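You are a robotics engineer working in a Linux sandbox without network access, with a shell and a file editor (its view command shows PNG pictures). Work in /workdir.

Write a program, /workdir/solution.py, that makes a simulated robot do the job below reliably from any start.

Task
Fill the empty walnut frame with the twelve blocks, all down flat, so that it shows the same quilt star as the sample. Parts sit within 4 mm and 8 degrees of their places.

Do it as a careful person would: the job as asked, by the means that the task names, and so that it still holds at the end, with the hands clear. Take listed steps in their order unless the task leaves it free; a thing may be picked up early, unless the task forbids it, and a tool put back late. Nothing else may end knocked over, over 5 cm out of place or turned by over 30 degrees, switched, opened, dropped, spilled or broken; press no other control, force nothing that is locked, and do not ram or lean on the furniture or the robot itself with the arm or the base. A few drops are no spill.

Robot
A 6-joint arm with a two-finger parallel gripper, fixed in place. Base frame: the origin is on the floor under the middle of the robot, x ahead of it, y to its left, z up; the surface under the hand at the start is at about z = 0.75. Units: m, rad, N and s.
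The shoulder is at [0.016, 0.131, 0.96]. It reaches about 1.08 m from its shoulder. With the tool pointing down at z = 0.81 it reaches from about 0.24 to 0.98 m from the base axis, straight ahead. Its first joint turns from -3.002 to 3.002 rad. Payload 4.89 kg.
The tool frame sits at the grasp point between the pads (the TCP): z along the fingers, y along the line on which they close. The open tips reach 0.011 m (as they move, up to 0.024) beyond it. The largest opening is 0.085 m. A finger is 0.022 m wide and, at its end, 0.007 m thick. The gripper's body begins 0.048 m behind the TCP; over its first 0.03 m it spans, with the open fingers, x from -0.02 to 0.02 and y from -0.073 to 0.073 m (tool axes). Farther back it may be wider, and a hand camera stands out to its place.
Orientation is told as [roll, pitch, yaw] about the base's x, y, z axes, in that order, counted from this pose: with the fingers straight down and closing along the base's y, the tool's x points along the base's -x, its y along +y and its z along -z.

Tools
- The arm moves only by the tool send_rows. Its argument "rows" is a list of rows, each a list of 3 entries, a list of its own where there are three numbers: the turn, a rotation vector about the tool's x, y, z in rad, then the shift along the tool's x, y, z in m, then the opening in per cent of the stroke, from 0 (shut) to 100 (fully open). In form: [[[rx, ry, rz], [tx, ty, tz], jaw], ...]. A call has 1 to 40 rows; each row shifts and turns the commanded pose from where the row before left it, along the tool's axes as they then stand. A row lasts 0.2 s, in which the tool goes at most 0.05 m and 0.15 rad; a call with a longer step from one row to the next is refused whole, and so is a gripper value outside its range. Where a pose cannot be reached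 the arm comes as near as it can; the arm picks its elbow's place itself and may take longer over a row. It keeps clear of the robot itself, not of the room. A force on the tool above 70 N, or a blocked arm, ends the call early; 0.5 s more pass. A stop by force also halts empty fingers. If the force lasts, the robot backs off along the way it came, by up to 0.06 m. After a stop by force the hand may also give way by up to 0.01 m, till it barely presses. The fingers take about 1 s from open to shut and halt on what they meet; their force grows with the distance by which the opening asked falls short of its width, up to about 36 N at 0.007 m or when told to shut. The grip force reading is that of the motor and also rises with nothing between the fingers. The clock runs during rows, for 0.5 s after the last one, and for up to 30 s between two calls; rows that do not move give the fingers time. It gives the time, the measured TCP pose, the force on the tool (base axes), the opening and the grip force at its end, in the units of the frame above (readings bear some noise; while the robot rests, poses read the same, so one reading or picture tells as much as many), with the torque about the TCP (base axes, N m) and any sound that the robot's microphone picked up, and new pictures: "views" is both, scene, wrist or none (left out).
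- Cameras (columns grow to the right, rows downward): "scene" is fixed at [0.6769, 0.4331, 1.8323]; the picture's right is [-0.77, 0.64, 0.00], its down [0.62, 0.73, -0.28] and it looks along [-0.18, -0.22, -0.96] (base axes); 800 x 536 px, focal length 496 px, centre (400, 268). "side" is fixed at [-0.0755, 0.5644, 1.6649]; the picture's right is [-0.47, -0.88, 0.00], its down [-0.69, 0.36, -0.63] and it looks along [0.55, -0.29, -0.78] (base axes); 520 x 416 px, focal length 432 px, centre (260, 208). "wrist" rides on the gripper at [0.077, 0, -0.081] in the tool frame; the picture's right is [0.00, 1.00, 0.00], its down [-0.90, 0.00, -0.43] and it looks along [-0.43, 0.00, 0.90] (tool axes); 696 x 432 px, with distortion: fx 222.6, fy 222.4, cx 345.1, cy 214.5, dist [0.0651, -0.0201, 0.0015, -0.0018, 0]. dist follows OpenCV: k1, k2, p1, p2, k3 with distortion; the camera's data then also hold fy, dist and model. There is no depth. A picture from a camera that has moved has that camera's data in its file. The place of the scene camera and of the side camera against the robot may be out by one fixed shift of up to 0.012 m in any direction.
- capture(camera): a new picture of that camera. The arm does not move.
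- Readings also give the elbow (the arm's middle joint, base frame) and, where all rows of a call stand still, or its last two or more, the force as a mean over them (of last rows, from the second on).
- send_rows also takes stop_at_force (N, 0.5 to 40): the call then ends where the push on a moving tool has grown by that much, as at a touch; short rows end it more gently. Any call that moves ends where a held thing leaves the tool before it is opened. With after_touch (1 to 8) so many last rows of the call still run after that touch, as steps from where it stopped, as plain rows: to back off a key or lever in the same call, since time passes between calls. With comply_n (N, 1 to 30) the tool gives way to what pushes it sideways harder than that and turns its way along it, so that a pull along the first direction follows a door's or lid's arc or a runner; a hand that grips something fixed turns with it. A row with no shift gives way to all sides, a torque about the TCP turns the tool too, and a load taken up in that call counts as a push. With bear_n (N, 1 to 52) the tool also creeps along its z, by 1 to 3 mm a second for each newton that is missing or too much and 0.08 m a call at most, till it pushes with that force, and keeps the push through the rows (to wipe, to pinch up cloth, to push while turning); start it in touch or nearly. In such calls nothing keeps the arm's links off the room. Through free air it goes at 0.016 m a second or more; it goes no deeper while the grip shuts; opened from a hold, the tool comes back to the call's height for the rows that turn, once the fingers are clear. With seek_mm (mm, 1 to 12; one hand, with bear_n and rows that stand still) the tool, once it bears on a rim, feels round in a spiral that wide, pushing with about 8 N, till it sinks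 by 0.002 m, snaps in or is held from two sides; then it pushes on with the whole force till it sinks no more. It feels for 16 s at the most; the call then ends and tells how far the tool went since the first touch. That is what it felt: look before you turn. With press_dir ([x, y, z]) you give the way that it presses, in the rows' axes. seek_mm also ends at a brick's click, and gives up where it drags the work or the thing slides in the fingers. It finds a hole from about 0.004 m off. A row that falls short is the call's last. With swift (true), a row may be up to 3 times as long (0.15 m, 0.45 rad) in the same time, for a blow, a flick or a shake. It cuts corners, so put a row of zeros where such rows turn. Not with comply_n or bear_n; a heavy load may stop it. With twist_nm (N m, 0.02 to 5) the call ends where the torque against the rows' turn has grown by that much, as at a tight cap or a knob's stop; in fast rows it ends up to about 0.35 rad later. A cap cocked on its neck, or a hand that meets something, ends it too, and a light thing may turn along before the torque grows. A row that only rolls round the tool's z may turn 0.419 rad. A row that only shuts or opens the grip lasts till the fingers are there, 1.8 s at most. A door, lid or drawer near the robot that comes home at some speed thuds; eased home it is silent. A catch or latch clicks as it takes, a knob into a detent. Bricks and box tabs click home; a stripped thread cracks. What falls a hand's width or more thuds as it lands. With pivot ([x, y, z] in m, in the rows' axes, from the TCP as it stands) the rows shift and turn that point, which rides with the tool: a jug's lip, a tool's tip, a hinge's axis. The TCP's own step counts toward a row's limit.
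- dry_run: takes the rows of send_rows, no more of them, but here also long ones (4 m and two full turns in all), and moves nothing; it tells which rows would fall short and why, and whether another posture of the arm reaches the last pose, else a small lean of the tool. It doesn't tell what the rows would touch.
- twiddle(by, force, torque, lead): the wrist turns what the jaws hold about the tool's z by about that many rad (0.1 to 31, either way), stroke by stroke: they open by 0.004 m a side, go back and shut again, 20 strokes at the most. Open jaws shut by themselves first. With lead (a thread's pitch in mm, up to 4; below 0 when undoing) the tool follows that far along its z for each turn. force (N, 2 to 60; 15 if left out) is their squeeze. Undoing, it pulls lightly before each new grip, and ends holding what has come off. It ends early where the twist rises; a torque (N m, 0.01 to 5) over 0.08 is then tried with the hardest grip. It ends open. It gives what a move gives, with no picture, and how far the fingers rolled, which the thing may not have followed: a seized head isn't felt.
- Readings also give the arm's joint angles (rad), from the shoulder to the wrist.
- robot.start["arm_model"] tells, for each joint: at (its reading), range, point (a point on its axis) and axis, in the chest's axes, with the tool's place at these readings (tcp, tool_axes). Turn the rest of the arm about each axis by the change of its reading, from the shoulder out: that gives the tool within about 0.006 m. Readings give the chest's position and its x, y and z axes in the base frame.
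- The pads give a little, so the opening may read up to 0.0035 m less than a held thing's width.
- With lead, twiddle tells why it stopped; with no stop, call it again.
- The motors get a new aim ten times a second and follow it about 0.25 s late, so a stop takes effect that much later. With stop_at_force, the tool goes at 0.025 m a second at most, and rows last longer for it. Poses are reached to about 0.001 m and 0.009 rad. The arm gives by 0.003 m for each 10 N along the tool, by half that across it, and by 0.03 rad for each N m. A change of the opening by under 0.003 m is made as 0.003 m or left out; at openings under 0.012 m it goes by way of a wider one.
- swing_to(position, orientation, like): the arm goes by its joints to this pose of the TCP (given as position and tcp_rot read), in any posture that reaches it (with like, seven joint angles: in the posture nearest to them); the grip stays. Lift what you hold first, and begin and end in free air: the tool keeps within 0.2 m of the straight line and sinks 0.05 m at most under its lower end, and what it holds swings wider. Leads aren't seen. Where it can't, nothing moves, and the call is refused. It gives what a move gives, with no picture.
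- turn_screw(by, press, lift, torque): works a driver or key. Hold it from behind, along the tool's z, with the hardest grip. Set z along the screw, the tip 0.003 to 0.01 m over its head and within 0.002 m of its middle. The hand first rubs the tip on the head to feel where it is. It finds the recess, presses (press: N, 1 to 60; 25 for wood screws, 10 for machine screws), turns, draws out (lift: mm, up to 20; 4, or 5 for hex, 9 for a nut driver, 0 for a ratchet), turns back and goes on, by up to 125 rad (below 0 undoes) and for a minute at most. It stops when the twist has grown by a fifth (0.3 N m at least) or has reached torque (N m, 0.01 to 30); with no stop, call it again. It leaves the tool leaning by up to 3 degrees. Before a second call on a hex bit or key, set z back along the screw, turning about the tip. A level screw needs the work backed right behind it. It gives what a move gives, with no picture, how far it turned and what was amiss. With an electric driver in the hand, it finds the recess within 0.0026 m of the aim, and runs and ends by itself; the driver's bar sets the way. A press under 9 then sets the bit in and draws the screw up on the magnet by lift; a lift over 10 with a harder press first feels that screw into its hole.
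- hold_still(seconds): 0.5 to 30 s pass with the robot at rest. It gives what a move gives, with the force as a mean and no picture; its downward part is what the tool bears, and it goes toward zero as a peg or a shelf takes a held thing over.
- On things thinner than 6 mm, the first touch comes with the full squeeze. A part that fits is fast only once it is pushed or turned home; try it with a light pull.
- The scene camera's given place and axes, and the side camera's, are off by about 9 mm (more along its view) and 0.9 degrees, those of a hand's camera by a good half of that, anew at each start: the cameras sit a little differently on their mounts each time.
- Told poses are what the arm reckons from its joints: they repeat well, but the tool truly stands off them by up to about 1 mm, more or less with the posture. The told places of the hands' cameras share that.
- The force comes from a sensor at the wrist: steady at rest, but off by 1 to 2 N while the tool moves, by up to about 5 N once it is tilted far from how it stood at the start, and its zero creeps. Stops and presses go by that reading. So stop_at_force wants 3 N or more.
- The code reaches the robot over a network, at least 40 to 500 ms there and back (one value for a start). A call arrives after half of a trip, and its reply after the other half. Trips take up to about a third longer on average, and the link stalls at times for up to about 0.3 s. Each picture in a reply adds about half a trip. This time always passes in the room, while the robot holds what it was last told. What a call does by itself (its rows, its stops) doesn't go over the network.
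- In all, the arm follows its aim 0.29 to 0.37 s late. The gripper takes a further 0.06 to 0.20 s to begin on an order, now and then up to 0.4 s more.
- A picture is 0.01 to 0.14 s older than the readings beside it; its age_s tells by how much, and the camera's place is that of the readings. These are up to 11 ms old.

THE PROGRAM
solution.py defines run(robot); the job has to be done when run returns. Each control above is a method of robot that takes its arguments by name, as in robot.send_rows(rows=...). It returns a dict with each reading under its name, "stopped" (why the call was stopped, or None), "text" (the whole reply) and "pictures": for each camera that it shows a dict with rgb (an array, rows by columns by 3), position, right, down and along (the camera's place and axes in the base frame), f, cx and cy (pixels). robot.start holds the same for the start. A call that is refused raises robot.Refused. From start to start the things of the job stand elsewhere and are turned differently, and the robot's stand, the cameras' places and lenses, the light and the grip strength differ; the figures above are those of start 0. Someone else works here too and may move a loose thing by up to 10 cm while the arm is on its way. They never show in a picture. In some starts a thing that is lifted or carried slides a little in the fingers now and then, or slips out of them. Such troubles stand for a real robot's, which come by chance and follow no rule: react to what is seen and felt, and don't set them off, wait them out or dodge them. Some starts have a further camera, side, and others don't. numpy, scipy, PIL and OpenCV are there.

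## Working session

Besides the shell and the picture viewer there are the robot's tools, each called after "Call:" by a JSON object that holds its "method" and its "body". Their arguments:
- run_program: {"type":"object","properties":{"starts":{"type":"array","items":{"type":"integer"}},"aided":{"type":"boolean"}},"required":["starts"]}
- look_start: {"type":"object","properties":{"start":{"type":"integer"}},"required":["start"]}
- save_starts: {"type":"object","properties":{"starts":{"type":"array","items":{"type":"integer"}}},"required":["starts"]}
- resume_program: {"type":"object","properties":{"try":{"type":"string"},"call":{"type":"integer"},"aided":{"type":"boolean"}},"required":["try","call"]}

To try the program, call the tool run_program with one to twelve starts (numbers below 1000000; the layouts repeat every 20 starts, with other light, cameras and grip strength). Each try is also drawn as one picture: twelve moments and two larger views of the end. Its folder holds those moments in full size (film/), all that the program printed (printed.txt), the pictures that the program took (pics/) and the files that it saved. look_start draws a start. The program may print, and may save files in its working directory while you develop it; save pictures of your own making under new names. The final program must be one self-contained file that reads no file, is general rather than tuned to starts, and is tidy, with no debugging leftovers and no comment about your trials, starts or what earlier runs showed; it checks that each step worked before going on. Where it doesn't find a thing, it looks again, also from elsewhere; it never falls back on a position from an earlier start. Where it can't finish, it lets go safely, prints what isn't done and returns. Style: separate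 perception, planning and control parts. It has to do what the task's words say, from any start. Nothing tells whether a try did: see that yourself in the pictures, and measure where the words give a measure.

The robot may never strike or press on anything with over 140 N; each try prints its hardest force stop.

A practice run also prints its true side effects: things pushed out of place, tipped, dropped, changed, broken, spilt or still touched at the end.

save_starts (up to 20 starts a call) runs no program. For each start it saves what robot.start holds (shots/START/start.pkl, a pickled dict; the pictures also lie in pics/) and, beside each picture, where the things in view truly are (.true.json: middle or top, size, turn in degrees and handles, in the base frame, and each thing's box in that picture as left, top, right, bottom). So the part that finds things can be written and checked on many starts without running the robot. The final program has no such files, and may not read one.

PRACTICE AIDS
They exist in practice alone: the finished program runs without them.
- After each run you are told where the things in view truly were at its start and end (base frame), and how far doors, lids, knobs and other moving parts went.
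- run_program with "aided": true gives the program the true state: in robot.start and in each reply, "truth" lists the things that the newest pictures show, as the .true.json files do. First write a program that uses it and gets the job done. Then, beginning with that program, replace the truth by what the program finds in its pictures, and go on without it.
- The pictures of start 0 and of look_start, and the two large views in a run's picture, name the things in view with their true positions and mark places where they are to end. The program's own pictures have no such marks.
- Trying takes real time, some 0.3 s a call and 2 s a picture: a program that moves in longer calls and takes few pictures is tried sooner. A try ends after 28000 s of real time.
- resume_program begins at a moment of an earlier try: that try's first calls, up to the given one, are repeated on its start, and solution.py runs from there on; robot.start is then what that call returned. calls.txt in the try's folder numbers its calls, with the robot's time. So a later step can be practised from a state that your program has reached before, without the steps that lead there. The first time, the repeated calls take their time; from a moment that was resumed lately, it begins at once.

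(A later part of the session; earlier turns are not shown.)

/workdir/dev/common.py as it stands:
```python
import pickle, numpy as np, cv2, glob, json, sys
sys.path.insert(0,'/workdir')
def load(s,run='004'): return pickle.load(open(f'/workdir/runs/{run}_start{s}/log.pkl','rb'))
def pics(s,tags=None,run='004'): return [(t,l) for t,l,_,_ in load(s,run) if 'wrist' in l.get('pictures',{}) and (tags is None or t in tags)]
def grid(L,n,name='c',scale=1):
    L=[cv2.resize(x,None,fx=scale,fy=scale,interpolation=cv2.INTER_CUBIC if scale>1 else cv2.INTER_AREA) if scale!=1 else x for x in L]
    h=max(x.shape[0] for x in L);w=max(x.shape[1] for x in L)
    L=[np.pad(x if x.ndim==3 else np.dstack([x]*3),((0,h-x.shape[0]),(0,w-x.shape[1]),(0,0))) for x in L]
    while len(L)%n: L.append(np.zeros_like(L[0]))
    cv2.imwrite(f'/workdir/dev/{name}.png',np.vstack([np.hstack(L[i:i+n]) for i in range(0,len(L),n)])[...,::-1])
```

View /workdir/dev/c.png

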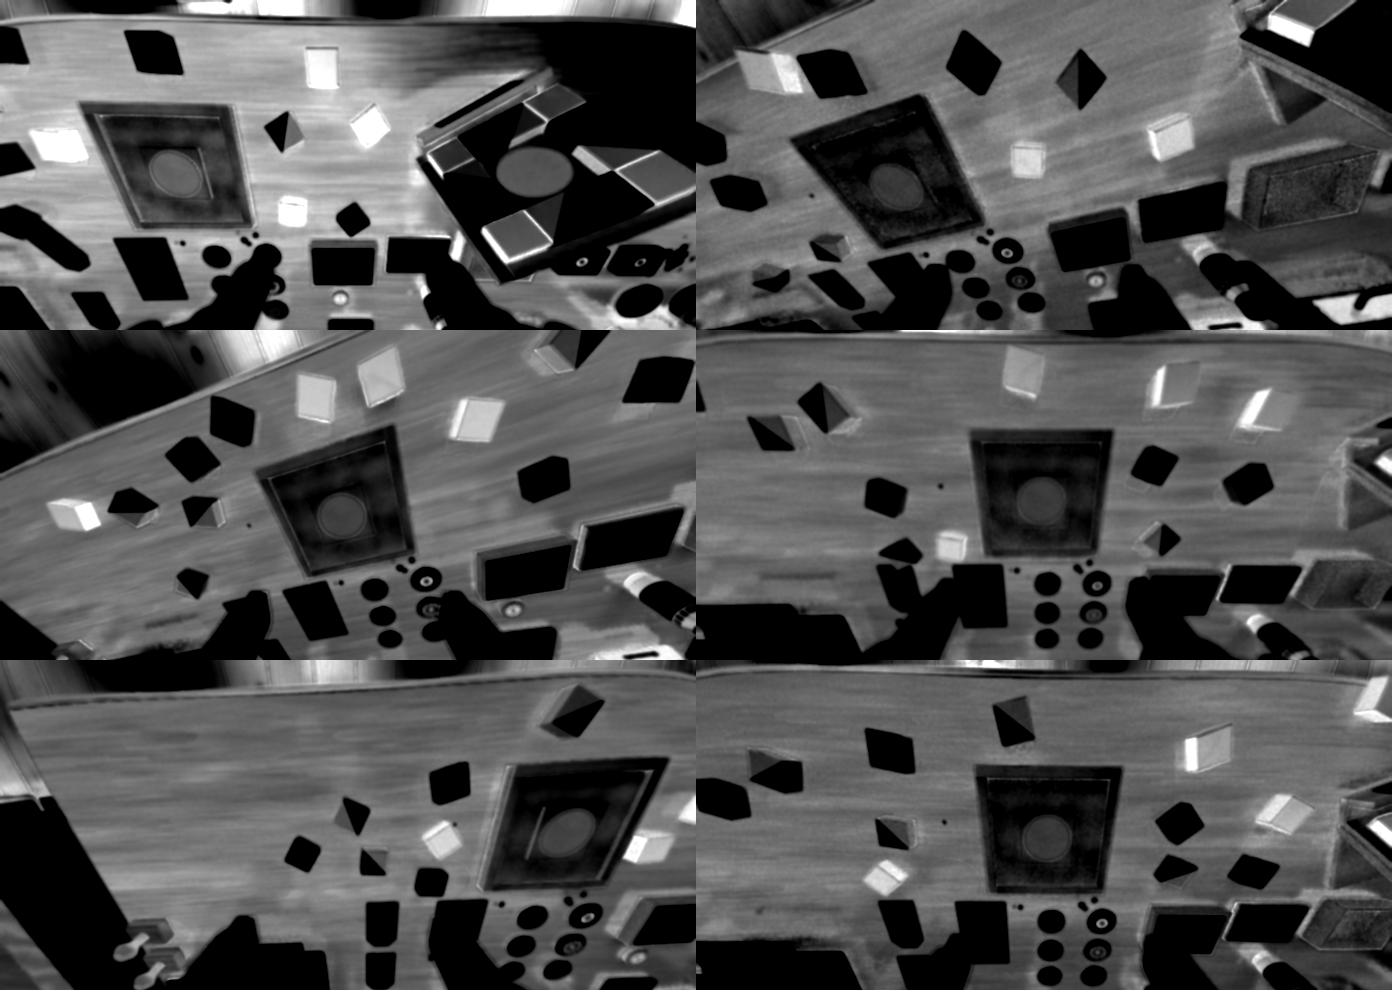

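```bash
cd /workdir; mkdir -p src; cat > src/a_head.py <<'E'
"""Fill the walnut frame with the twelve blocks so that it shows the sample's quilt star.

The file has five parts: shapes, perception, planning, control and the job itself.
Lengths are in metres and angles in radians, in the robot's base frame unless stated.
"""
from dataclasses import dataclass, field, replace
from functools import cached_property, lru_cache
from itertools import product

import cv2
import numpy as np
from scipy.optimize import least_squares
from scipy.spatial.transform import Rotation

# ======================================================================================
# Shapes
# ======================================================================================

TABLE_Z = 0.75
BLOCK_HALF = np.array([0.017, 0.017, 0.011])
BEVEL = 0.0012
FRAME_HALF, POCKET_HALF, HUB_HALF, DISC_RADIUS = 0.082, 0.0705, 0.0348, 0.0293
FRAME_HEIGHT, FLOOR_HEIGHT = 0.020, 0.012
CELL = 0.0352
QUARTER = np.pi / 2
UP = np.array([0.0, 0.0, 1.0])
TOOL_DOWN = np.diag([-1.0, 1.0, -1.0])


def wrap(angle, period=2 * np.pi):
    return (angle + period / 2) % period - period / 2


def turn(axis, angle):
    """Rotation matrices about the x, y or z axis (0, 1, 2) for one angle or many."""
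    vector = np.asarray(angle, float)[..., None] * np.eye(3)[axis]
    return Rotation.from_rotvec(vector).as_matrix()


def ramp(value, low, high):
    """-1 at `low`, +1 at `high`, linear between them and constant beyond."""
    return np.clip(2 * (value - low) / (high - low) - 1, -1, 1)


def lattice(*axes):
    return np.stack(np.meshgrid(*axes, indexing="ij"), -1).reshape(-1, len(axes))


@dataclass
class Box:
    """A cuboid by its middle, its axes (columns) and its half sizes."""
    centre: np.ndarray
    axes: np.ndarray
    half: np.ndarray

    @property
    def yaw(self):
        return np.arctan2(self.axes[1, 0], self.axes[0, 0])

    def to_world(self, points):
        return np.asarray(points) @ self.axes.T + self.centre

    def to_local(self, points):
        return (np.asarray(points) - self.centre) @ self.axes

    def corners(self, margin=0.0):
        return self.to_world(lattice(*[(-1, 1)] * 3) * (self.half + margin))

    def distance(self, points):
        """Distance of points from the surface, negative inside."""
        over = np.abs(self.to_local(points)) - self.half
        return np.linalg.norm(np.maximum(over, 0), axis=-1) + np.minimum(over.max(-1), 0)

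    def hides(self, points, eye, margin=0.0):
        """Which of the points have this box between themselves and the eye."""
        origin = self.to_local(eye)
        ray = self.to_local(points) - origin + 1e-12
        a, b = (-self.half - margin - origin) / ray, (self.half + margin - origin) / ray
        enter, leave = np.minimum(a, b).max(-1), np.maximum(a, b).min(-1)
        return (enter < leave) & (enter < 1) & (leave > 0)


@dataclass
class Block(Box):
    """A star point block has its colour where x + y > 0 and is white elsewhere."""
    colour: str = "yellow"


def frame_box(x, y, yaw):
    return Box(np.array([x, y, TABLE_Z + FRAME_HEIGHT / 2]), turn(2, yaw),
               np.array([FRAME_HALF, FRAME_HALF, FRAME_HEIGHT / 2]))


@dataclass
class Pose:
    """A tool pose. The yaw is not wrapped, as it tells how far the wrist is wound."""
    position: np.ndarray
    yaw: float = 0.0
    pitch: float = 0.0
    roll: float = 0.0

    @cached_property
    def axes(self):
        return Rotation.from_euler("xyz", [self.roll, self.pitch, self.yaw]).as_matrix() @ TOOL_DOWN

    @property
    def vector(self):
        return np.r_[self.position, self.yaw, self.pitch, self.roll]

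    def shifted(self, shift):
        return replace(self, position=self.position + shift)

    def towards(self, other, share):
        vector = self.vector + share * (other.vector - self.vector)
        return Pose(vector[:3], *vector[3:])


def finger_reach(opening):
    """How far the fingertips stand beyond the TCP."""
    return np.interp(opening, [0, 0.034, 0.047, 0.065, 0.085], [0.0239, 0.0232, 0.0219, 0.018, 0.011])


def hand_boxes(opening):
    """Pads, knuckles, links and body of the gripper in the tool frame."""
    tip, side = finger_reach(opening), opening / 2
    spans = [(0.011, side, side + 0.008, tip - 0.022, tip),
             (0.014, side, side + 0.016, tip - 0.045, tip - 0.022),
             (0.020, side - 0.003, side + 0.033, tip - 0.060, tip - 0.045),
             (0.020, min(side, 0.02) - 0.008, 0.073, -0.085, tip - 0.060)]
    boxes = [Box(np.array([0, sign * (y0 + y1) / 2, (z0 + z1) / 2]), np.eye(3),
                 np.array([x, (y1 - y0) / 2, (z1 - z0) / 2]))
             for x, y0, y1, z0, z1 in spans for sign in (-1, 1)]
    return boxes + [Box(np.array([0, 0, -0.11]), np.eye(3), np.array([0.036, 0.04, 0.045]))]


def carried(box, pose):
    """A box given in the tool frame, in the base frame."""
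    return replace(box, centre=pose.position + pose.axes @ box.centre, axes=pose.axes @ box.axes)
E
cat > src/b_view.py <<'E'


# ======================================================================================
# Perception
# ======================================================================================

class View:
    """A picture with its camera; `mount` (shift, turn) corrects the camera's told place."""

    def __init__(self, picture, tool=None, opening=None, mount=np.zeros(6)):
        self.rgb = np.asarray(picture["rgb"])
        self.told_eye = np.array(picture["position"], float)
        told_axes = np.array([picture["right"], picture["down"], picture["along"]], float).T
        self.told_axes = Rotation.from_matrix(told_axes).as_matrix()
        self.focal = np.array([picture["f"], picture.get("fy", picture["f"])])
        self.middle = np.array([picture["cx"], picture["cy"]])
        self.distortion = picture.get("dist", np.zeros(5))
        self.tool, self.opening = tool, opening
        self.set_mount(mount)

    def set_mount(self, mount):
        self.eye = self.told_eye + self.told_axes @ mount[:3]
        self.axes = self.told_axes @ Rotation.from_rotvec(mount[3:]).as_matrix()
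        self.__dict__.pop("usable", None)

    def project(self, points):
        """Pixels of points; those beyond the lens's field land far outside the picture."""
        local = (points - self.eye) @ self.axes
        depth = np.maximum(local[..., 2], 1e-3)
        x, y = local[..., 0] / depth, local[..., 1] / depth
        k1, k2, p1, p2, k3 = self.distortion
        r2 = np.minimum(x * x + y * y, 3.5)
        gain = 1 + r2 * (k1 + r2 * (k2 + r2 * k3))
        u = x * gain + 2 * p1 * x * y + p2 * (r2 + 2 * x * x)
        v = y * gain + 2 * p2 * x * y + p1 * (r2 + 2 * y * y)
        return np.stack([u, v], -1) * self.focal + self.middle

    def point_at(self, pixel, height):
        """Where a pixel's ray meets the level plane at that height."""
        flat = cv2.undistortPoints(((np.array(pixel, float) - self.middle) / self.focal)[None, None],
                                   np.eye(3), np.array(self.distortion, float))[0, 0]
        ray = self.axes @ np.r_[flat, 1]
        return self.eye + ray * (height - self.eye[2]) / min(ray[2], -1e-3)

    def outline(self, boxes, margin):
        """Mask of the pixels that the boxes cover."""
        mask = np.zeros(self.rgb.shape[:2], np.uint8)
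        for box in boxes:
            pixels = np.clip(self.project(box.corners(margin)), -4000, 4000)
            cv2.fillConvexPoly(mask, cv2.convexHull(pixels.round().astype(np.int32)), 1)
        return mask > 0

    @cached_property
    def usable(self):
        """1 where the picture shows the room, 0 on the hand and in the squeezed corners."""
        rows, columns = np.indices(self.rgb.shape[:2])
        radius = np.hypot(columns - self.middle[0], rows - self.middle[1]) / self.focal[0]
        mask = radius < 1.68
        if self.tool is not None:
            mask &= ~self.outline([carried(box, self.tool) for box in hand_boxes(self.opening)], 0.001)
        return mask.astype(np.float32)

    @cached_property
    def image(self):
        return self.rgb.astype(np.float32)

    @cached_property
    def tones(self):
        """Log brightness, yellowness and redness; shade hardly changes the last two."""
        red, green, blue = np.log(cv2.GaussianBlur(self.image, (0, 0), 0.8) + 4).transpose(2, 0, 1)
        return (red + green) / 2, (red + green) / 2 - blue, red - green


def pick(image, pixels):
    """Interpolated values of an image at pixels (..., 2); 0 outside it."""
    flat = np.asarray(pixels, np.float32).reshape(-1, 2)
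    count = len(flat)
    flat = np.concatenate([flat, np.zeros((1024 - count % 1024, 2), np.float32)])
    values = cv2.remap(image, flat.reshape(-1, 1024, 2), None, cv2.INTER_LINEAR)
    return values.reshape(-1, *image.shape[2:])[:count].reshape(pixels.shape[:-1] + image.shape[2:])


@dataclass
class Edges:
    """Points of a model (its own frame) with the picture's edges found for them."""
    points: np.ndarray
    pixels: np.ndarray
    normals: np.ndarray
    weights: np.ndarray

    def misses(self, view, box):
        return ((view.project(box.to_world(self.points)) - self.pixels) * self.normals).sum(-1)


def find_edges(view, box, points, tangents, reach, darker=None):
    """Search `reach` pixels to either side of a model's edge points for the picture's edge.

    With `darker` (a direction in the model for each point) only edges count
    at which the brightness falls that way.
    """
    world = box.to_world(points)
    pixels = view.project(world)
    along = view.project(world + 1e-3 * tangents @ box.axes.T) - pixels
    along /= np.linalg.norm(along, axis=-1, keepdims=True)
    normals = along[:, ::-1] * [1, -1]
    steps = np.arange(-reach - 1.5, reach + 1.6, 0.5)
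    lines = pixels[:, None] + steps[:, None] * normals[:, None]
    strips = lines[:, :, None] + np.arange(-2, 3)[:, None] * along[:, None, None]
    profile = pick(view.image, strips).mean(2)
    slope = (profile[:, 4:] + profile[:, 3:-1] - profile[:, 1:-3] - profile[:, :-4]) / 3
    if darker is None:
        strength = np.linalg.norm(slope, axis=-1) / np.sqrt(3)
    else:
        way = view.project(world + 1e-3 * darker @ box.axes.T) - pixels
        strength = -slope[..., :2].mean(-1) * np.sign((way * normals).sum(-1))[:, None]
    steps = steps[3:-3]
    before, here, after = strength[:, :-2], strength[:, 1:-1], strength[:, 2:]
    merit = np.where((here >= before) & (here > after), here, 0) / (1 + (steps / reach) ** 2)
    best = (np.arange(len(points)), merit.argmax(1))
    bend = np.minimum(before[best] - 2 * here[best] + after[best], -1e-6)
    offset = steps[best[1]] + np.clip(0.25 * (before[best] - after[best]) / bend, -0.5, 0.5)
    weights = np.clip((here[best] - 2) / 8, 0, 1) * (merit[best] > 0)
    return Edges(points, pixels + offset[:, None] * normals, normals, weights)


def robust_fit(residuals, start, scale):
    return least_squares(residuals, start, loss="cauchy", f_scale=scale, x_scale=1e-3,
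                         diff_step=None, max_nfev=25).x
E
cat > src/c_frame.py <<'E'


# ---- the frame -----------------------------------------------------------------------

def spot_frame(view):
    """Rough frame and how well it matches: a dark square rim and hub around a pale disc."""
    step = 0.004
    x, y = np.arange(0.15, 1.15, step), np.arange(-0.7, 1.0, step)
    pixels = view.project(lattice(x, y, [TABLE_Z + FRAME_HEIGHT])).reshape(len(x), len(y), 2)
    seen = pick(view.usable, pixels)
    light = pick(view.tones[0], pixels) * seen
    u, v = (np.indices((65, 65)) - 32) * step

    def mean_under(mask):
        kernel = (mask / mask.sum()).astype(np.float32)
        share = cv2.filter2D(seen, -1, kernel, borderType=cv2.BORDER_CONSTANT)
        mean = cv2.filter2D(light, -1, kernel, borderType=cv2.BORDER_CONSTANT) / np.maximum(share, 1e-3)
        return np.where(share > 0.6, mean, np.nan)

    radius = np.hypot(u, v)
    disc = mean_under(radius < DISC_RADIUS - 0.003)
    best = (0.0, None)
    for yaw in np.radians(np.arange(-45, 45, 6)):
        square = np.maximum(np.abs(u * np.cos(yaw) + v * np.sin(yaw)), np.abs(v * np.cos(yaw) - u * np.sin(yaw)))
        hub = mean_under((radius > DISC_RADIUS + 0.002) & (square < HUB_HALF))
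        rim = mean_under((square > POCKET_HALF) & (square < FRAME_HALF))
        outside = mean_under((square > FRAME_HALF + 0.004) & (square < FRAME_HALF + 0.016))
        match = np.nan_to_num(np.sqrt(np.maximum(disc - hub, 0) * np.maximum(outside - rim, 0)))
        i, j = np.unravel_index(match.argmax(), match.shape)
        if match[i, j] > best[0]:
            best = (match[i, j], frame_box(x[i], y[j], yaw))
    return best


def frame_edges(view, frame, hiders, reach):
    """The disc's rim and the frame's outline as found in a view."""
    top = FRAME_HEIGHT / 2
    angles = np.linspace(0, 2 * np.pi, 48, endpoint=False)
    outward = np.stack([np.cos(angles), np.sin(angles), 0 * angles], -1)
    points, darker, trust = [outward * DISC_RADIUS + top * UP], [outward], [np.ones(len(angles))]
    eye = frame.to_local(view.eye)
    spots = np.linspace(-0.076, 0.076, 24)[:, None]
    for side in turn(2, QUARTER * np.arange(4)):
        wall_shows = eye @ side[:, 0] > FRAME_HALF
        points.append(side[:, 0] * FRAME_HALF + spots * side[:, 1] + (-top if wall_shows else top) * UP)
        darker.append(np.tile(-side[:, 0], (len(spots), 1)))
        trust.append(np.full(len(spots), 0.3 if wall_shows else 1.0))
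    points, darker, trust = np.concatenate(points), np.concatenate(darker), np.concatenate(trust)
    clear = np.ones(len(points), bool)
    for shift in (-0.003, 0.003):
        clear &= pick(view.usable, view.project(frame.to_world(points + shift * darker))) > 0.99
    for box in hiders:
        clear &= ~box.hides(frame.to_world(points), view.eye, 0.002)
    edges = find_edges(view, frame, points[clear], np.cross(UP, darker[clear]), reach, darker[clear])
    edges.weights *= trust[clear]
    return edges


def fit_frame(view, frame, hiders=lambda frame: (), reaches=(8, 4, 2)):
    """The frame's place from its edges in one view, and the share of them that agree."""
    for reach in reaches:
        edges = frame_edges(view, frame, hiders(frame), reach)
        if (edges.weights > 0).sum() < 30:
            return frame, 0.0
        frame = frame_box(*robust_fit(lambda p: edges.weights * edges.misses(view, frame_box(*p)),
                                      [*frame.centre[:2], frame.yaw], reach / 4))
    agree = (np.abs(edges.misses(view, frame)) < 1.2) & (edges.weights > 0)
    return frame, agree.mean()


def calibrate(views, frames):
    """The hand camera's mount that makes views of the frame agree, and each view's miss."""
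    def unpack(p):
        for view in views:
            view.set_mount(p[:6])
        return frame_box(*p[6:])

    def residuals(p):
        frame = unpack(p)
        misses = [e.weights * e.misses(view, frame) for view, e in zip(views, found)]
        return np.concatenate(misses + [p[:3] / 0.02, p[3:6] / 0.04])

    middle = np.median([frame.centre for frame in frames], axis=0)
    p = np.r_[np.zeros(6), middle[:2], frames[0].yaw]
    frames = [frame_box(*f.centre[:2], p[8] + wrap(f.yaw - p[8], QUARTER)) for f in frames]
    for reach in (6, 4, 2, 2):
        found = [frame_edges(view, frame, (), reach) for view, frame in zip(views, frames)]
        p = robust_fit(residuals, p, reach / 4)
        frames = [unpack(p)] * len(views)
    agree = [np.mean((np.abs(e.misses(view, frames[0])) < 1.2) & (e.weights > 0)) if len(e.points) else 0
             for view, e in zip(views, found)]
    return p[:6], frames[0], np.array(agree)
E
cat > dev/build.sh <<'E'
cd /workdir; cat src/[a-z]_*.py > dev/sol.py
E
cat > dev/t_cal.py <<'E'
from common import *
import os; os.system('sh /workdir/dev/build.sh')
from sol import *
import sol,time
def mk(l,mount=np.zeros(6)):
    r=l['tcp_rot']; return View(l['pictures']['wrist'],Pose(np.array(l['position']),r[2],r[1],r[0]),l['gripper_width'],mount)
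S=[2,3,4,5,12,13,15,16,18,19,27,28]
if __name__=='__main__':
  M={}
  for s in S:
    V=[mk(l) for t,l in pics(s,['cal'])]
    t0=time.time()
    F=[spot_frame(v) for v in V]
    t1=time.time()
    G=[fit_frame(v,f[1]) for v,f in zip(V,F)]
    m,fr,ag=calibrate(V,[g[0] for g in G])
    tr=[[x for x in l['truth'] if x['name']=='walnut frame'][0] for t,l in pics(s,['cal'])]
    print(s,np.round([f[0] for f in F],2),np.round([g[1] for g in G],2),ag.round(2),(m*1e3).round(1),((fr.centre-tr[-1]['centre'])*1e3).round(1),round(np.degrees(wrap(fr.yaw-np.radians(tr[-1]['yaw']),QUARTER)),2),round(t1-t0,1),round(time.time()-t1,1))
    print('    per view',[((fit_frame(v,fr,reaches=(2,2))[0].centre-fr.centre)[:2]*1e3).round(2).tolist() for v in V])
    M[s]=(m,fr)
  pickle.dump({s:(m,f.centre,f.yaw) for s,(m,f) in M.items()},open('mounts.pkl','wb'))
E
cd dev; python3 t_cal.py
```

```text
2 [0.65 0.64 0.67 0.66 0.67 0.63] [0.96 0.58 0.59 0.57 0.63 0.59] [0.92 0.98 0.97 0.92 0.92 0.79] [  7.8   3.5  -0.6  -4.8   4.9 -21.9] [0.6 0.4 0. ] 0.14 19.7 0.9
    per view [[0.18, 0.19], [-0.04, -0.16], [0.21, 0.11], [-0.07, 0.08], [-0.35, -0.03], [0.66, -0.86]]
3 [0.6  0.56 0.52 0.57 0.59 0.56] [0.55 0.45 0.35 0.49 0.51 0.43] [1.   0.97 1.   0.99 0.81 0.99] [-3.5  3.2 -9.3  8.6  6.7 -9. ] [0. 0. 0.] 0.42 18.4 0.9
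    per view [[0.04, -0.02], [0.04, 0.09], [-0.03, 0.04], [0.13, -0.02], [-0.48, -0.06], [-0.06, -0.06]]
4 [0.63 0.63 0.63 0.68 0.65 0.64] [0.98 0.96 0.54 0.92 0.6  0.87] [0.98 0.96 0.97 0.97 0.87 0.74] [-1.5  2.5  1.7  7.1  9.2 -9.7] [ 1.  -0.2  0. ] -0.34 17.4 0.9
    per view [[0.05, 0.09], [-0.1, -0.05], [0.07, -0.02], [-0.0, 0.19], [-0.16, -0.12], [0.92, -0.39]]
5 [0.63 0.62 0.65 0.7  0.63 0.63] [0.87 0.34 0.5  0.26 0.41 0.87] [0.89 0.96 0.97 0.98 0.83 0.97] [-1.5  2.   3.8 -1.  17.5 -3.2] [-1.   0.3  0. ] 0.64 17.9 1.0
    per view [[0.07, 0.14], [0.15, -0.01], [-0.18, 0.04], [-0.0, -0.14], [-0.33, -0.26], [0.23, 0.12]]
12 [0.66 0.69 0.69 0.67 0.69 0.63] [0.83 0.68 0.6  0.71 0.51 0.6 ] [0.83 0.89 0.84 0.88 0.79 0.9 ] [-1.7  4.4 -0.6  1.5  5.   2.2] [0.7 0.6 0. ] 0.03 17.1 0.6
    per view [[0.12, -0.14], [-0.1, 0.1], [-0.04, -0.07], [0.09, 0.07], [-0.48, 0.12], [0.6, -0.03]]
13 [0.69 0.68 0.71 0.71 0.72 0.62] [0.8  0.51 0.38 0.49 0.51 0.44] [0.96 1.   1.   0.89 0.86 0.93] [ 5.3 -1.6  3.7  6.1 -3.7  4.1] [0.4 1.4 0. ] 0.09 17.9 0.7
    per view [[0.06, 0.15], [-0.03, -0.0], [0.01, 0.01], [0.15, 0.04], [-0.24, -0.24], [0.08, 0.11]]
15 [0.65 0.65 0.71 0.68 0.67 0.65] [0.6  0.26 0.55 0.47 0.35 0.33] [1.   0.97 1.   1.   0.84 0.9 ] [-8.5 -6.4  4.8  0.   5.9 -7.6] [ 0.7 -0.1  0. ] 0.27 16.9 0.8
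    per view [[0.07, -0.12], [-0.12, 0.11], [-0.06, -0.15], [0.26, 0.07], [-0.41, 0.03], [0.1, -0.02]]
16 [0.66 0.66 0.65 0.71 0.67 0.63] [1.   0.92 0.79 0.88 0.38 0.53] [1.   0.96 0.97 0.91 0.81 0.97] [ 7.3  5.3  1.9 -9.2 -9.8  2.9] [-0.7  0.2  0. ] -0.04 17.7 0.7
    per view [[0.05, -0.06], [-0.07, 0.04], [-0.06, 0.02], [0.05, 0.13], [-0.24, -0.03], [0.49, -0.11]]
18 [0.65 0.65 0.71 0.69 0.67 0.68] [0.55 0.6  0.58 0.36 0.71 0.64] [1.   0.97 1.   0.99 0.92 1.  ] [-5.4 -0.4  3.4  4.1  0.6 13.8] [ 1. -1.  0.] -0.97 18.2 0.9
    per view [[-0.06, -0.34], [-0.05, 0.02], [-0.09, -0.02], [0.04, 0.1], [0.26, 0.29], [0.1, -0.16]]
19 [0.71 0.73 0.73 0.76 0.75 0.71] [0.92 0.27 0.69 0.38 0.31 1.  ] [0.99 1.   1.   0.92 0.85 1.  ] [  1.2   2.4   3.4  -2.4   0.4 -20.5] [-0.   0.2  0. ] 0.73 19.3 0.9
    per view [[-0.01, -0.11], [-0.07, -0.04], [0.01, -0.08], [-0.02, 0.08], [-0.01, 0.05], [0.27, 0.12]]
27 [0.71 0.71 0.72 0.72 0.72 0.67] [0.9  0.32 0.98 0.99 0.75 0.96] [0.9  1.   1.   0.99 0.9  1.  ] [ 0.8  3.3  2.1 -6.7 11.1 -0.9] [ 1.9 -1.1  0. ] 0.06 18.7 0.9
    per view [[-0.04, -0.09], [-0.05, 0.09], [-0.11, -0.08], [0.19, 0.1], [-0.34, -0.04], [0.56, -0.02]]
28 [0.64 0.66 0.67 0.67 0.67 0.64] [0.94 0.59 0.46 0.34 0.43 0.53] [1.   0.99 1.   1.   0.95 0.97] [ 2.1 -2.8  2.5  0.7  8.2 -9.6] [ 0.5 -0.9  0. ] 0.34 18.1 0.9
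    per view [[-0.02, 0.05], [-0.01, -0.01], [0.02, 0.04], [0.02, 0.01], [-0.47, -0.04], [0.26, -0.04]]
```

```bash
cd /workdir/dev; cat > t_dims.py <<'E'
from t_cal import *
M=pickle.load(open('mounts.pkl','rb'))
res=[]
for gamma in (1.0,1.5,2.2):
 res=[]
 for s in S:
    m,c,yaw=M[s]; fr=frame_box(c[0],c[1],yaw)
    V=[mk(l,m) for t,l in pics(s,['cal'])]
    for v in V: v.image=(255*(v.rgb/255.)**gamma).astype(np.float32)
    E=[frame_edges(v,fr,(),2.5) for v in V]
    def r(p,free):
        q=np.zeros(5); q[free]=p[9:]
        out=[]
        for v,e in zip(V,E):
            v.set_mount(p[:6]); f=frame_box(*p[6:9]); f.centre[2]+=q[3]
            P=e.points.copy(); disc=np.hypot(P[:,0],P[:,1])<0.04
            P[disc,:2]*=1+q[0]/DISC_RADIUS; P[~disc,:2]*=1+q[1]/FRAME_HALF; P[disc,2]+=q[4]
            dk=P.copy(); dk[:,2]=0; dk[~disc]*=-(np.abs(dk[~disc])>0.08).astype(float)
            way=np.sign(((v.project(f.to_world(P+1e-2*dk))-v.project(f.to_world(P)))*e.normals).sum(-1))
            mm=((v.project(f.to_world(P))-e.pixels)*e.normals).sum(-1)+way*q[2]*1e3
            out.append(mm*e.weights*(P[:,2]>0))
        return np.concatenate(out)
    row=[]
    for free in ([0,2,3],[0,2]):
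        p=robust_fit(lambda p:r(p,free),np.r_[m,c[:2],yaw,np.zeros(len(free))],0.3)
        row+=list(p[9:]*1e3)+[np.median(np.abs(r(p,free)))]
    res.append(row)
 print(gamma,'discR, bias, tablez, med | discR, bias, med');print(np.round(res,2) if gamma==1 else '');print(np.mean(res,0).round(3),np.std(res,0).round(3))
# inner dims
prof=[]
for s in S:
    m,c,yaw=M[s]; fr=frame_box(c[0],c[1],yaw)
    for v in [mk(l,m) for t,l in pics(s,['cal'])][1:4]:
        f,_=fit_frame(v,fr,reaches=(2,2))
        eye=f.to_local(v.eye)
        for side in turn(2,QUARTER*np.arange(4)):
            rr=np.arange(0.025,0.09,0.0001); 
            P=rr[:,None,None]*side[:,0]+np.linspace(0.021,0.031,8)[None,:,None]*side[:,1]+0.01*UP
            px=v.project(f.to_world(P))
            if pick(v.usable,px).min()<1: continue
            pr=pick(v.image,px).mean((1,2)); d=np.abs(np.gradient(cv2.GaussianBlur(pr[:,None],(0,0),3)[:,0]))
            g=lambda a,b: rr[(rr>a)&(rr<b)][d[(rr>a)&(rr<b)].argmax()]*1e3
            prof.append((eye@side[:,0]*1e3,g(0.0332,0.0365),g(0.069,0.0725),g(0.08,0.084)))
prof=np.array(prof)
for lo,hi in ((-100,-10),(-10,10),(10,100)):
    k=(prof[:,0]>lo)&(prof[:,0]<hi); print(lo,hi,k.sum(),np.median(prof[k],0).round(2),prof[k].std(0).round(2))
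E
python3 t_dims.py
```

```text
1.0 discR, bias, tablez, med | discR, bias, med
[[-0.48  0.2   1.52  0.16 -0.49  0.2   0.17]
 [-0.13 -0.05  0.26  0.15 -0.13 -0.05  0.15]
 [-0.39  0.15  1.    0.14 -0.3   0.04  0.13]
 [-0.33  0.13  0.61  0.13 -0.31  0.1   0.14]
 [-0.4   0.27  1.5   0.12 -0.18  0.06  0.14]
 [-0.59  0.32  0.05  0.17 -0.59  0.32  0.17]
 [-0.19 -0.01  0.63  0.16 -0.19 -0.01  0.17]
 [-0.31  0.05  1.08  0.11 -0.22 -0.03  0.12]
 [-0.49  0.17  0.74  0.17 -0.46  0.16  0.19]
 [-0.3   0.03  0.45  0.12 -0.28  0.01  0.12]
 [-0.39  0.12  1.33  0.14 -0.33  0.04  0.17]
 [-0.18  0.08  0.63  0.2  -0.19  0.06  0.19]]
[-0.348  0.121  0.817  0.147 -0.306  0.075  0.156] [0.132 0.104 0.455 0.025 0.136 0.101 0.024]
1.5 discR, bias, tablez, med | discR, bias, med

[-0.37   0.09   0.854  0.142 -0.33   0.045  0.15 ] [0.139 0.107 0.464 0.028 0.145 0.115 0.025]
2.2 discR, bias, tablez, med | discR, bias, med

[-0.399  0.049  0.92   0.125 -0.359  0.006  0.133] [0.151 0.121 0.46  0.027 0.157 0.138 0.026]
-100 -10 38 [-28.67  34.3   70.2   82.  ] [4.81 0.27 0.33 0.54]
-10 10 68 [-0.  34.6 70.5 82. ] [4.99 0.35 0.42 0.45]
10 100 12 [31.22 34.6  70.4  82.  ] [7.58 0.35 0.34 0.23]
```

```bash
cd /workdir; python3 - <<'E'
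import re
s=open('src/a_head.py').read()
s=s.replace("0.082, 0.0705, 0.0348, 0.0293","0.082, 0.0705, 0.0345, 0.029").replace("CELL = 0.0352","CELL = 0.035")
open('src/a_head.py','w').write(s)
s=open('src/c_frame.py').read()
a=s.index('def spot_frame'); b=s.index('def frame_edges')
s=s[:a]+'''def square_ring(half, count=10):
    side = np.stack([np.full(count, half), np.linspace(-half, half, count, endpoint=False), np.zeros(count)], -1)
    return np.concatenate([side @ quarter.T for quarter in turn(2, QUARTER * np.arange(4))])


def spot_frame(view):
    """How well the best place matches, and that frame: a pale disc in a dark hub and rim."""
    step, top = 0.003, TABLE_Z + FRAME_HEIGHT
    places = lattice(np.arange(0.15, 1.15, step), np.arange(-0.7, 1.0, step), [top])
    pixels = view.project(places).reshape(len(np.unique(places[:, 0])), -1, 2)
    light = np.where(pick(view.usable, pixels) > 0.99, pick(view.tones[0], pixels), np.median(view.tones[0]))
    radius = np.hypot(*(np.indices((25, 25)) - 12)) * step
    disc, ring = radius < DISC_RADIUS - 0.002, np.abs(radius - HUB_HALF + 0.001) < 0.0025
    contrast = cv2.filter2D(light, -1, (disc / disc.sum() - ring / ring.sum()).astype(np.float32))
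    peaks = np.flatnonzero(contrast == cv2.dilate(contrast, np.ones((15, 15))))
    yaws = np.radians(np.arange(-45, 45, 2))

    def light_on(points):
        pixels = view.project(points)
        seen = pick(view.usable, pixels) > 0.99
        return np.where(seen, pick(view.tones[0], pixels), np.nan)

    best = (0.0, None)
    for peak in peaks[np.argsort(-contrast.flat[peaks])[:30]]:
        rim, outside = (light_on(places[peak] + square_ring(FRAME_HALF + d) @ turn(2, -yaws))
                        for d in (-0.005, 0.007))
        darker = np.nan_to_num(np.clip(outside - rim, -0.8, 0.8)).mean(1)
        paler = np.nan_to_num(np.clip(light.flat[peak] - rim, -0.8, 0.5)).mean(1)
        match = np.cbrt(np.clip(contrast.flat[peak], 0, 0.7) * np.maximum(darker, 0) * np.maximum(paler, 0))
        if match.max() > best[0]:
            best = (match.max(), frame_box(*places[peak, :2], yaws[match.argmax()]))
    return best


'''+s[b:]
open('src/c_frame.py','w').write(s)
s=open('src/b_view.py').read()
s=s.replace('''        return (red + green) / 2, (red + green) / 2 - blue, red - green
''','''        return (red + green) / 2, (red + green) / 2 - blue, red - green

    @cached_property
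    def wood_tones(self):
        """Brightness and yellowness of the bare table around each pixel, and its redness."""
        light, yellowness, redness = self.tones
        woody = (self.usable > 0) & (yellowness > 0.3) & (np.abs(redness - 0.22) < 0.16)
        woody &= light > np.percentile(light, 75) - 0.7

        def around(tone, scale):
            usual = np.median(tone[woody]) if woody.any() else np.median(tone)
            small = np.clip(np.where(woody, tone, usual)[::4, ::4] * scale, 0, 255).astype(np.uint8)
            return cv2.resize(cv2.medianBlur(small, 45), tone.shape[::-1]).astype(np.float32) / scale

        return around(light, 44), around(yellowness, 160), around(redness, 300)

    @cached_property
    def paint(self):
        """Per pixel, in the order of PAINTS: +1 for surely that paint, -1 for surely not."""
        light, yellowness, redness = self.tones
        wood_light, wood_yellowness, wood_redness = self.wood_tones
        light, redness = light - wood_light, redness - wood_redness
        share = yellowness / np.maximum(wood_yellowness, 0.1)
        green_over_blue = yellowness - self.tones[2] / 2
        yellow = np.minimum.reduce([ramp(share, 1.05, 1.3), ramp(np.abs(redness), 0.3, 0.15), ramp(light, -1.3, -1)])
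        red = np.minimum(ramp(redness, 0.25, 0.55), ramp(green_over_blue, 0.45, 0.25))
        teal = np.minimum(ramp(redness, -0.3, -0.6), ramp(np.abs(green_over_blue), 0.5, 0.3))
        white = np.minimum.reduce([ramp(share, 0.8, 0.5), ramp(np.abs(redness + 0.15), 0.35, 0.2),
                                   ramp(light, -0.8, -0.45)])
        return np.dstack([yellow, red, teal, white]).astype(np.float32)
''')
open('src/b_view.py','w').write(s)
s=open('src/a_head.py').read()
s=s.replace("QUARTER =",'PAINTS = ("yellow", "red", "teal", "white")\nQUARTER =',1)
open('src/a_head.py','w').write(s)
E
cd dev; cat > t_paint.py <<'E'
from t_cal import *
M=pickle.load(open('mounts.pkl','rb'))
def show(v):
    p=(v.paint+1)/2
    im=p@np.array([[255,220,0],[255,0,0],[0,160,255],[255,255,255.]])+30
    im=np.clip(im,0,255)*v.usable[...,None]+(1-v.usable[...,None])*v.rgb*[0.7,1.5,0.7]
    return np.clip(im,0,255).astype(np.uint8)
if __name__=='__main__':
  out=[]
  for s,t,i in ((3,'survey',2),(5,'survey',2),(12,'survey',1),(12,'close',0),(18,'close',1),(3,'close',1),(27,'survey',0),(15,'close',2)):
    out.append(show(mk(pics(s,[t])[i][1],M[s][0])))
  grid(out,2,scale=0.9)
  for s in range(20):
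    d=pickle.load(open(f'../shots/{s}/start.pkl','rb'))
    tr=json.load(open(f'../shots/{s}/pics/000_scene.true.json'))['things'][0]
    t0=time.time();r=[]
    for c in ('scene','side','wrist'):
        v=mk(d) if c=='wrist' else View(d['pictures'][c])
        q,f=spot_frame(v); r.append((round(float(q),2),int(np.linalg.norm(f.centre-tr['centre'])*1e3)))
    print(s,r,round(time.time()-t0,1))
E
python3 t_paint.py
```

```text
0 [(0.48, 17), (0.49, 3), (0.51, 3)] 0.6
1 [(0.53, 20), (0.42, 25), (0.43, 8)] 0.7
2 [(0.46, 24), (0.46, 13), (0.3, 7)] 0.6
3 [(0.51, 4), (0.45, 18), (0.33, 11)] 0.6
4 [(0.48, 13), (0.42, 12), (0.44, 3)] 0.6
5 [(0.49, 18), (0.41, 21), (0.47, 4)] 0.5
6 [(0.56, 13), (0.44, 25), (0.29, 30)] 0.5
7 [(0.43, 29), (0.4, 9), (0.25, 8)] 0.5
8 [(0.47, 24), (0.41, 27), (0.46, 10)] 0.5
9 [(0.51, 11), (0.47, 14), (0.4, 10)] 0.5
10 [(0.55, 12), (0.46, 10), (0.51, 10)] 0.5
11 [(0.49, 18), (0.44, 4), (0.4, 13)] 0.6
12 [(0.5, 12), (0.41, 9), (0.41, 3)] 0.7
13 [(0.52, 36), (0.4, 22), (0.41, 9)] 0.5
14 [(0.46, 19), (0.35, 192), (0.37, 9)] 0.5
15 [(0.52, 21), (0.47, 9), (0.31, 10)] 0.4
16 [(0.43, 10), (0.44, 9), (0.36, 15)] 0.5
17 [(0.52, 1), (0.42, 3), (0.42, 9)] 0.6
18 [(0.46, 27), (0.43, 11), (0.27, 18)] 0.5
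19 [(0.52, 7), (0.46, 19), (0.25, 773)] 0.6
```

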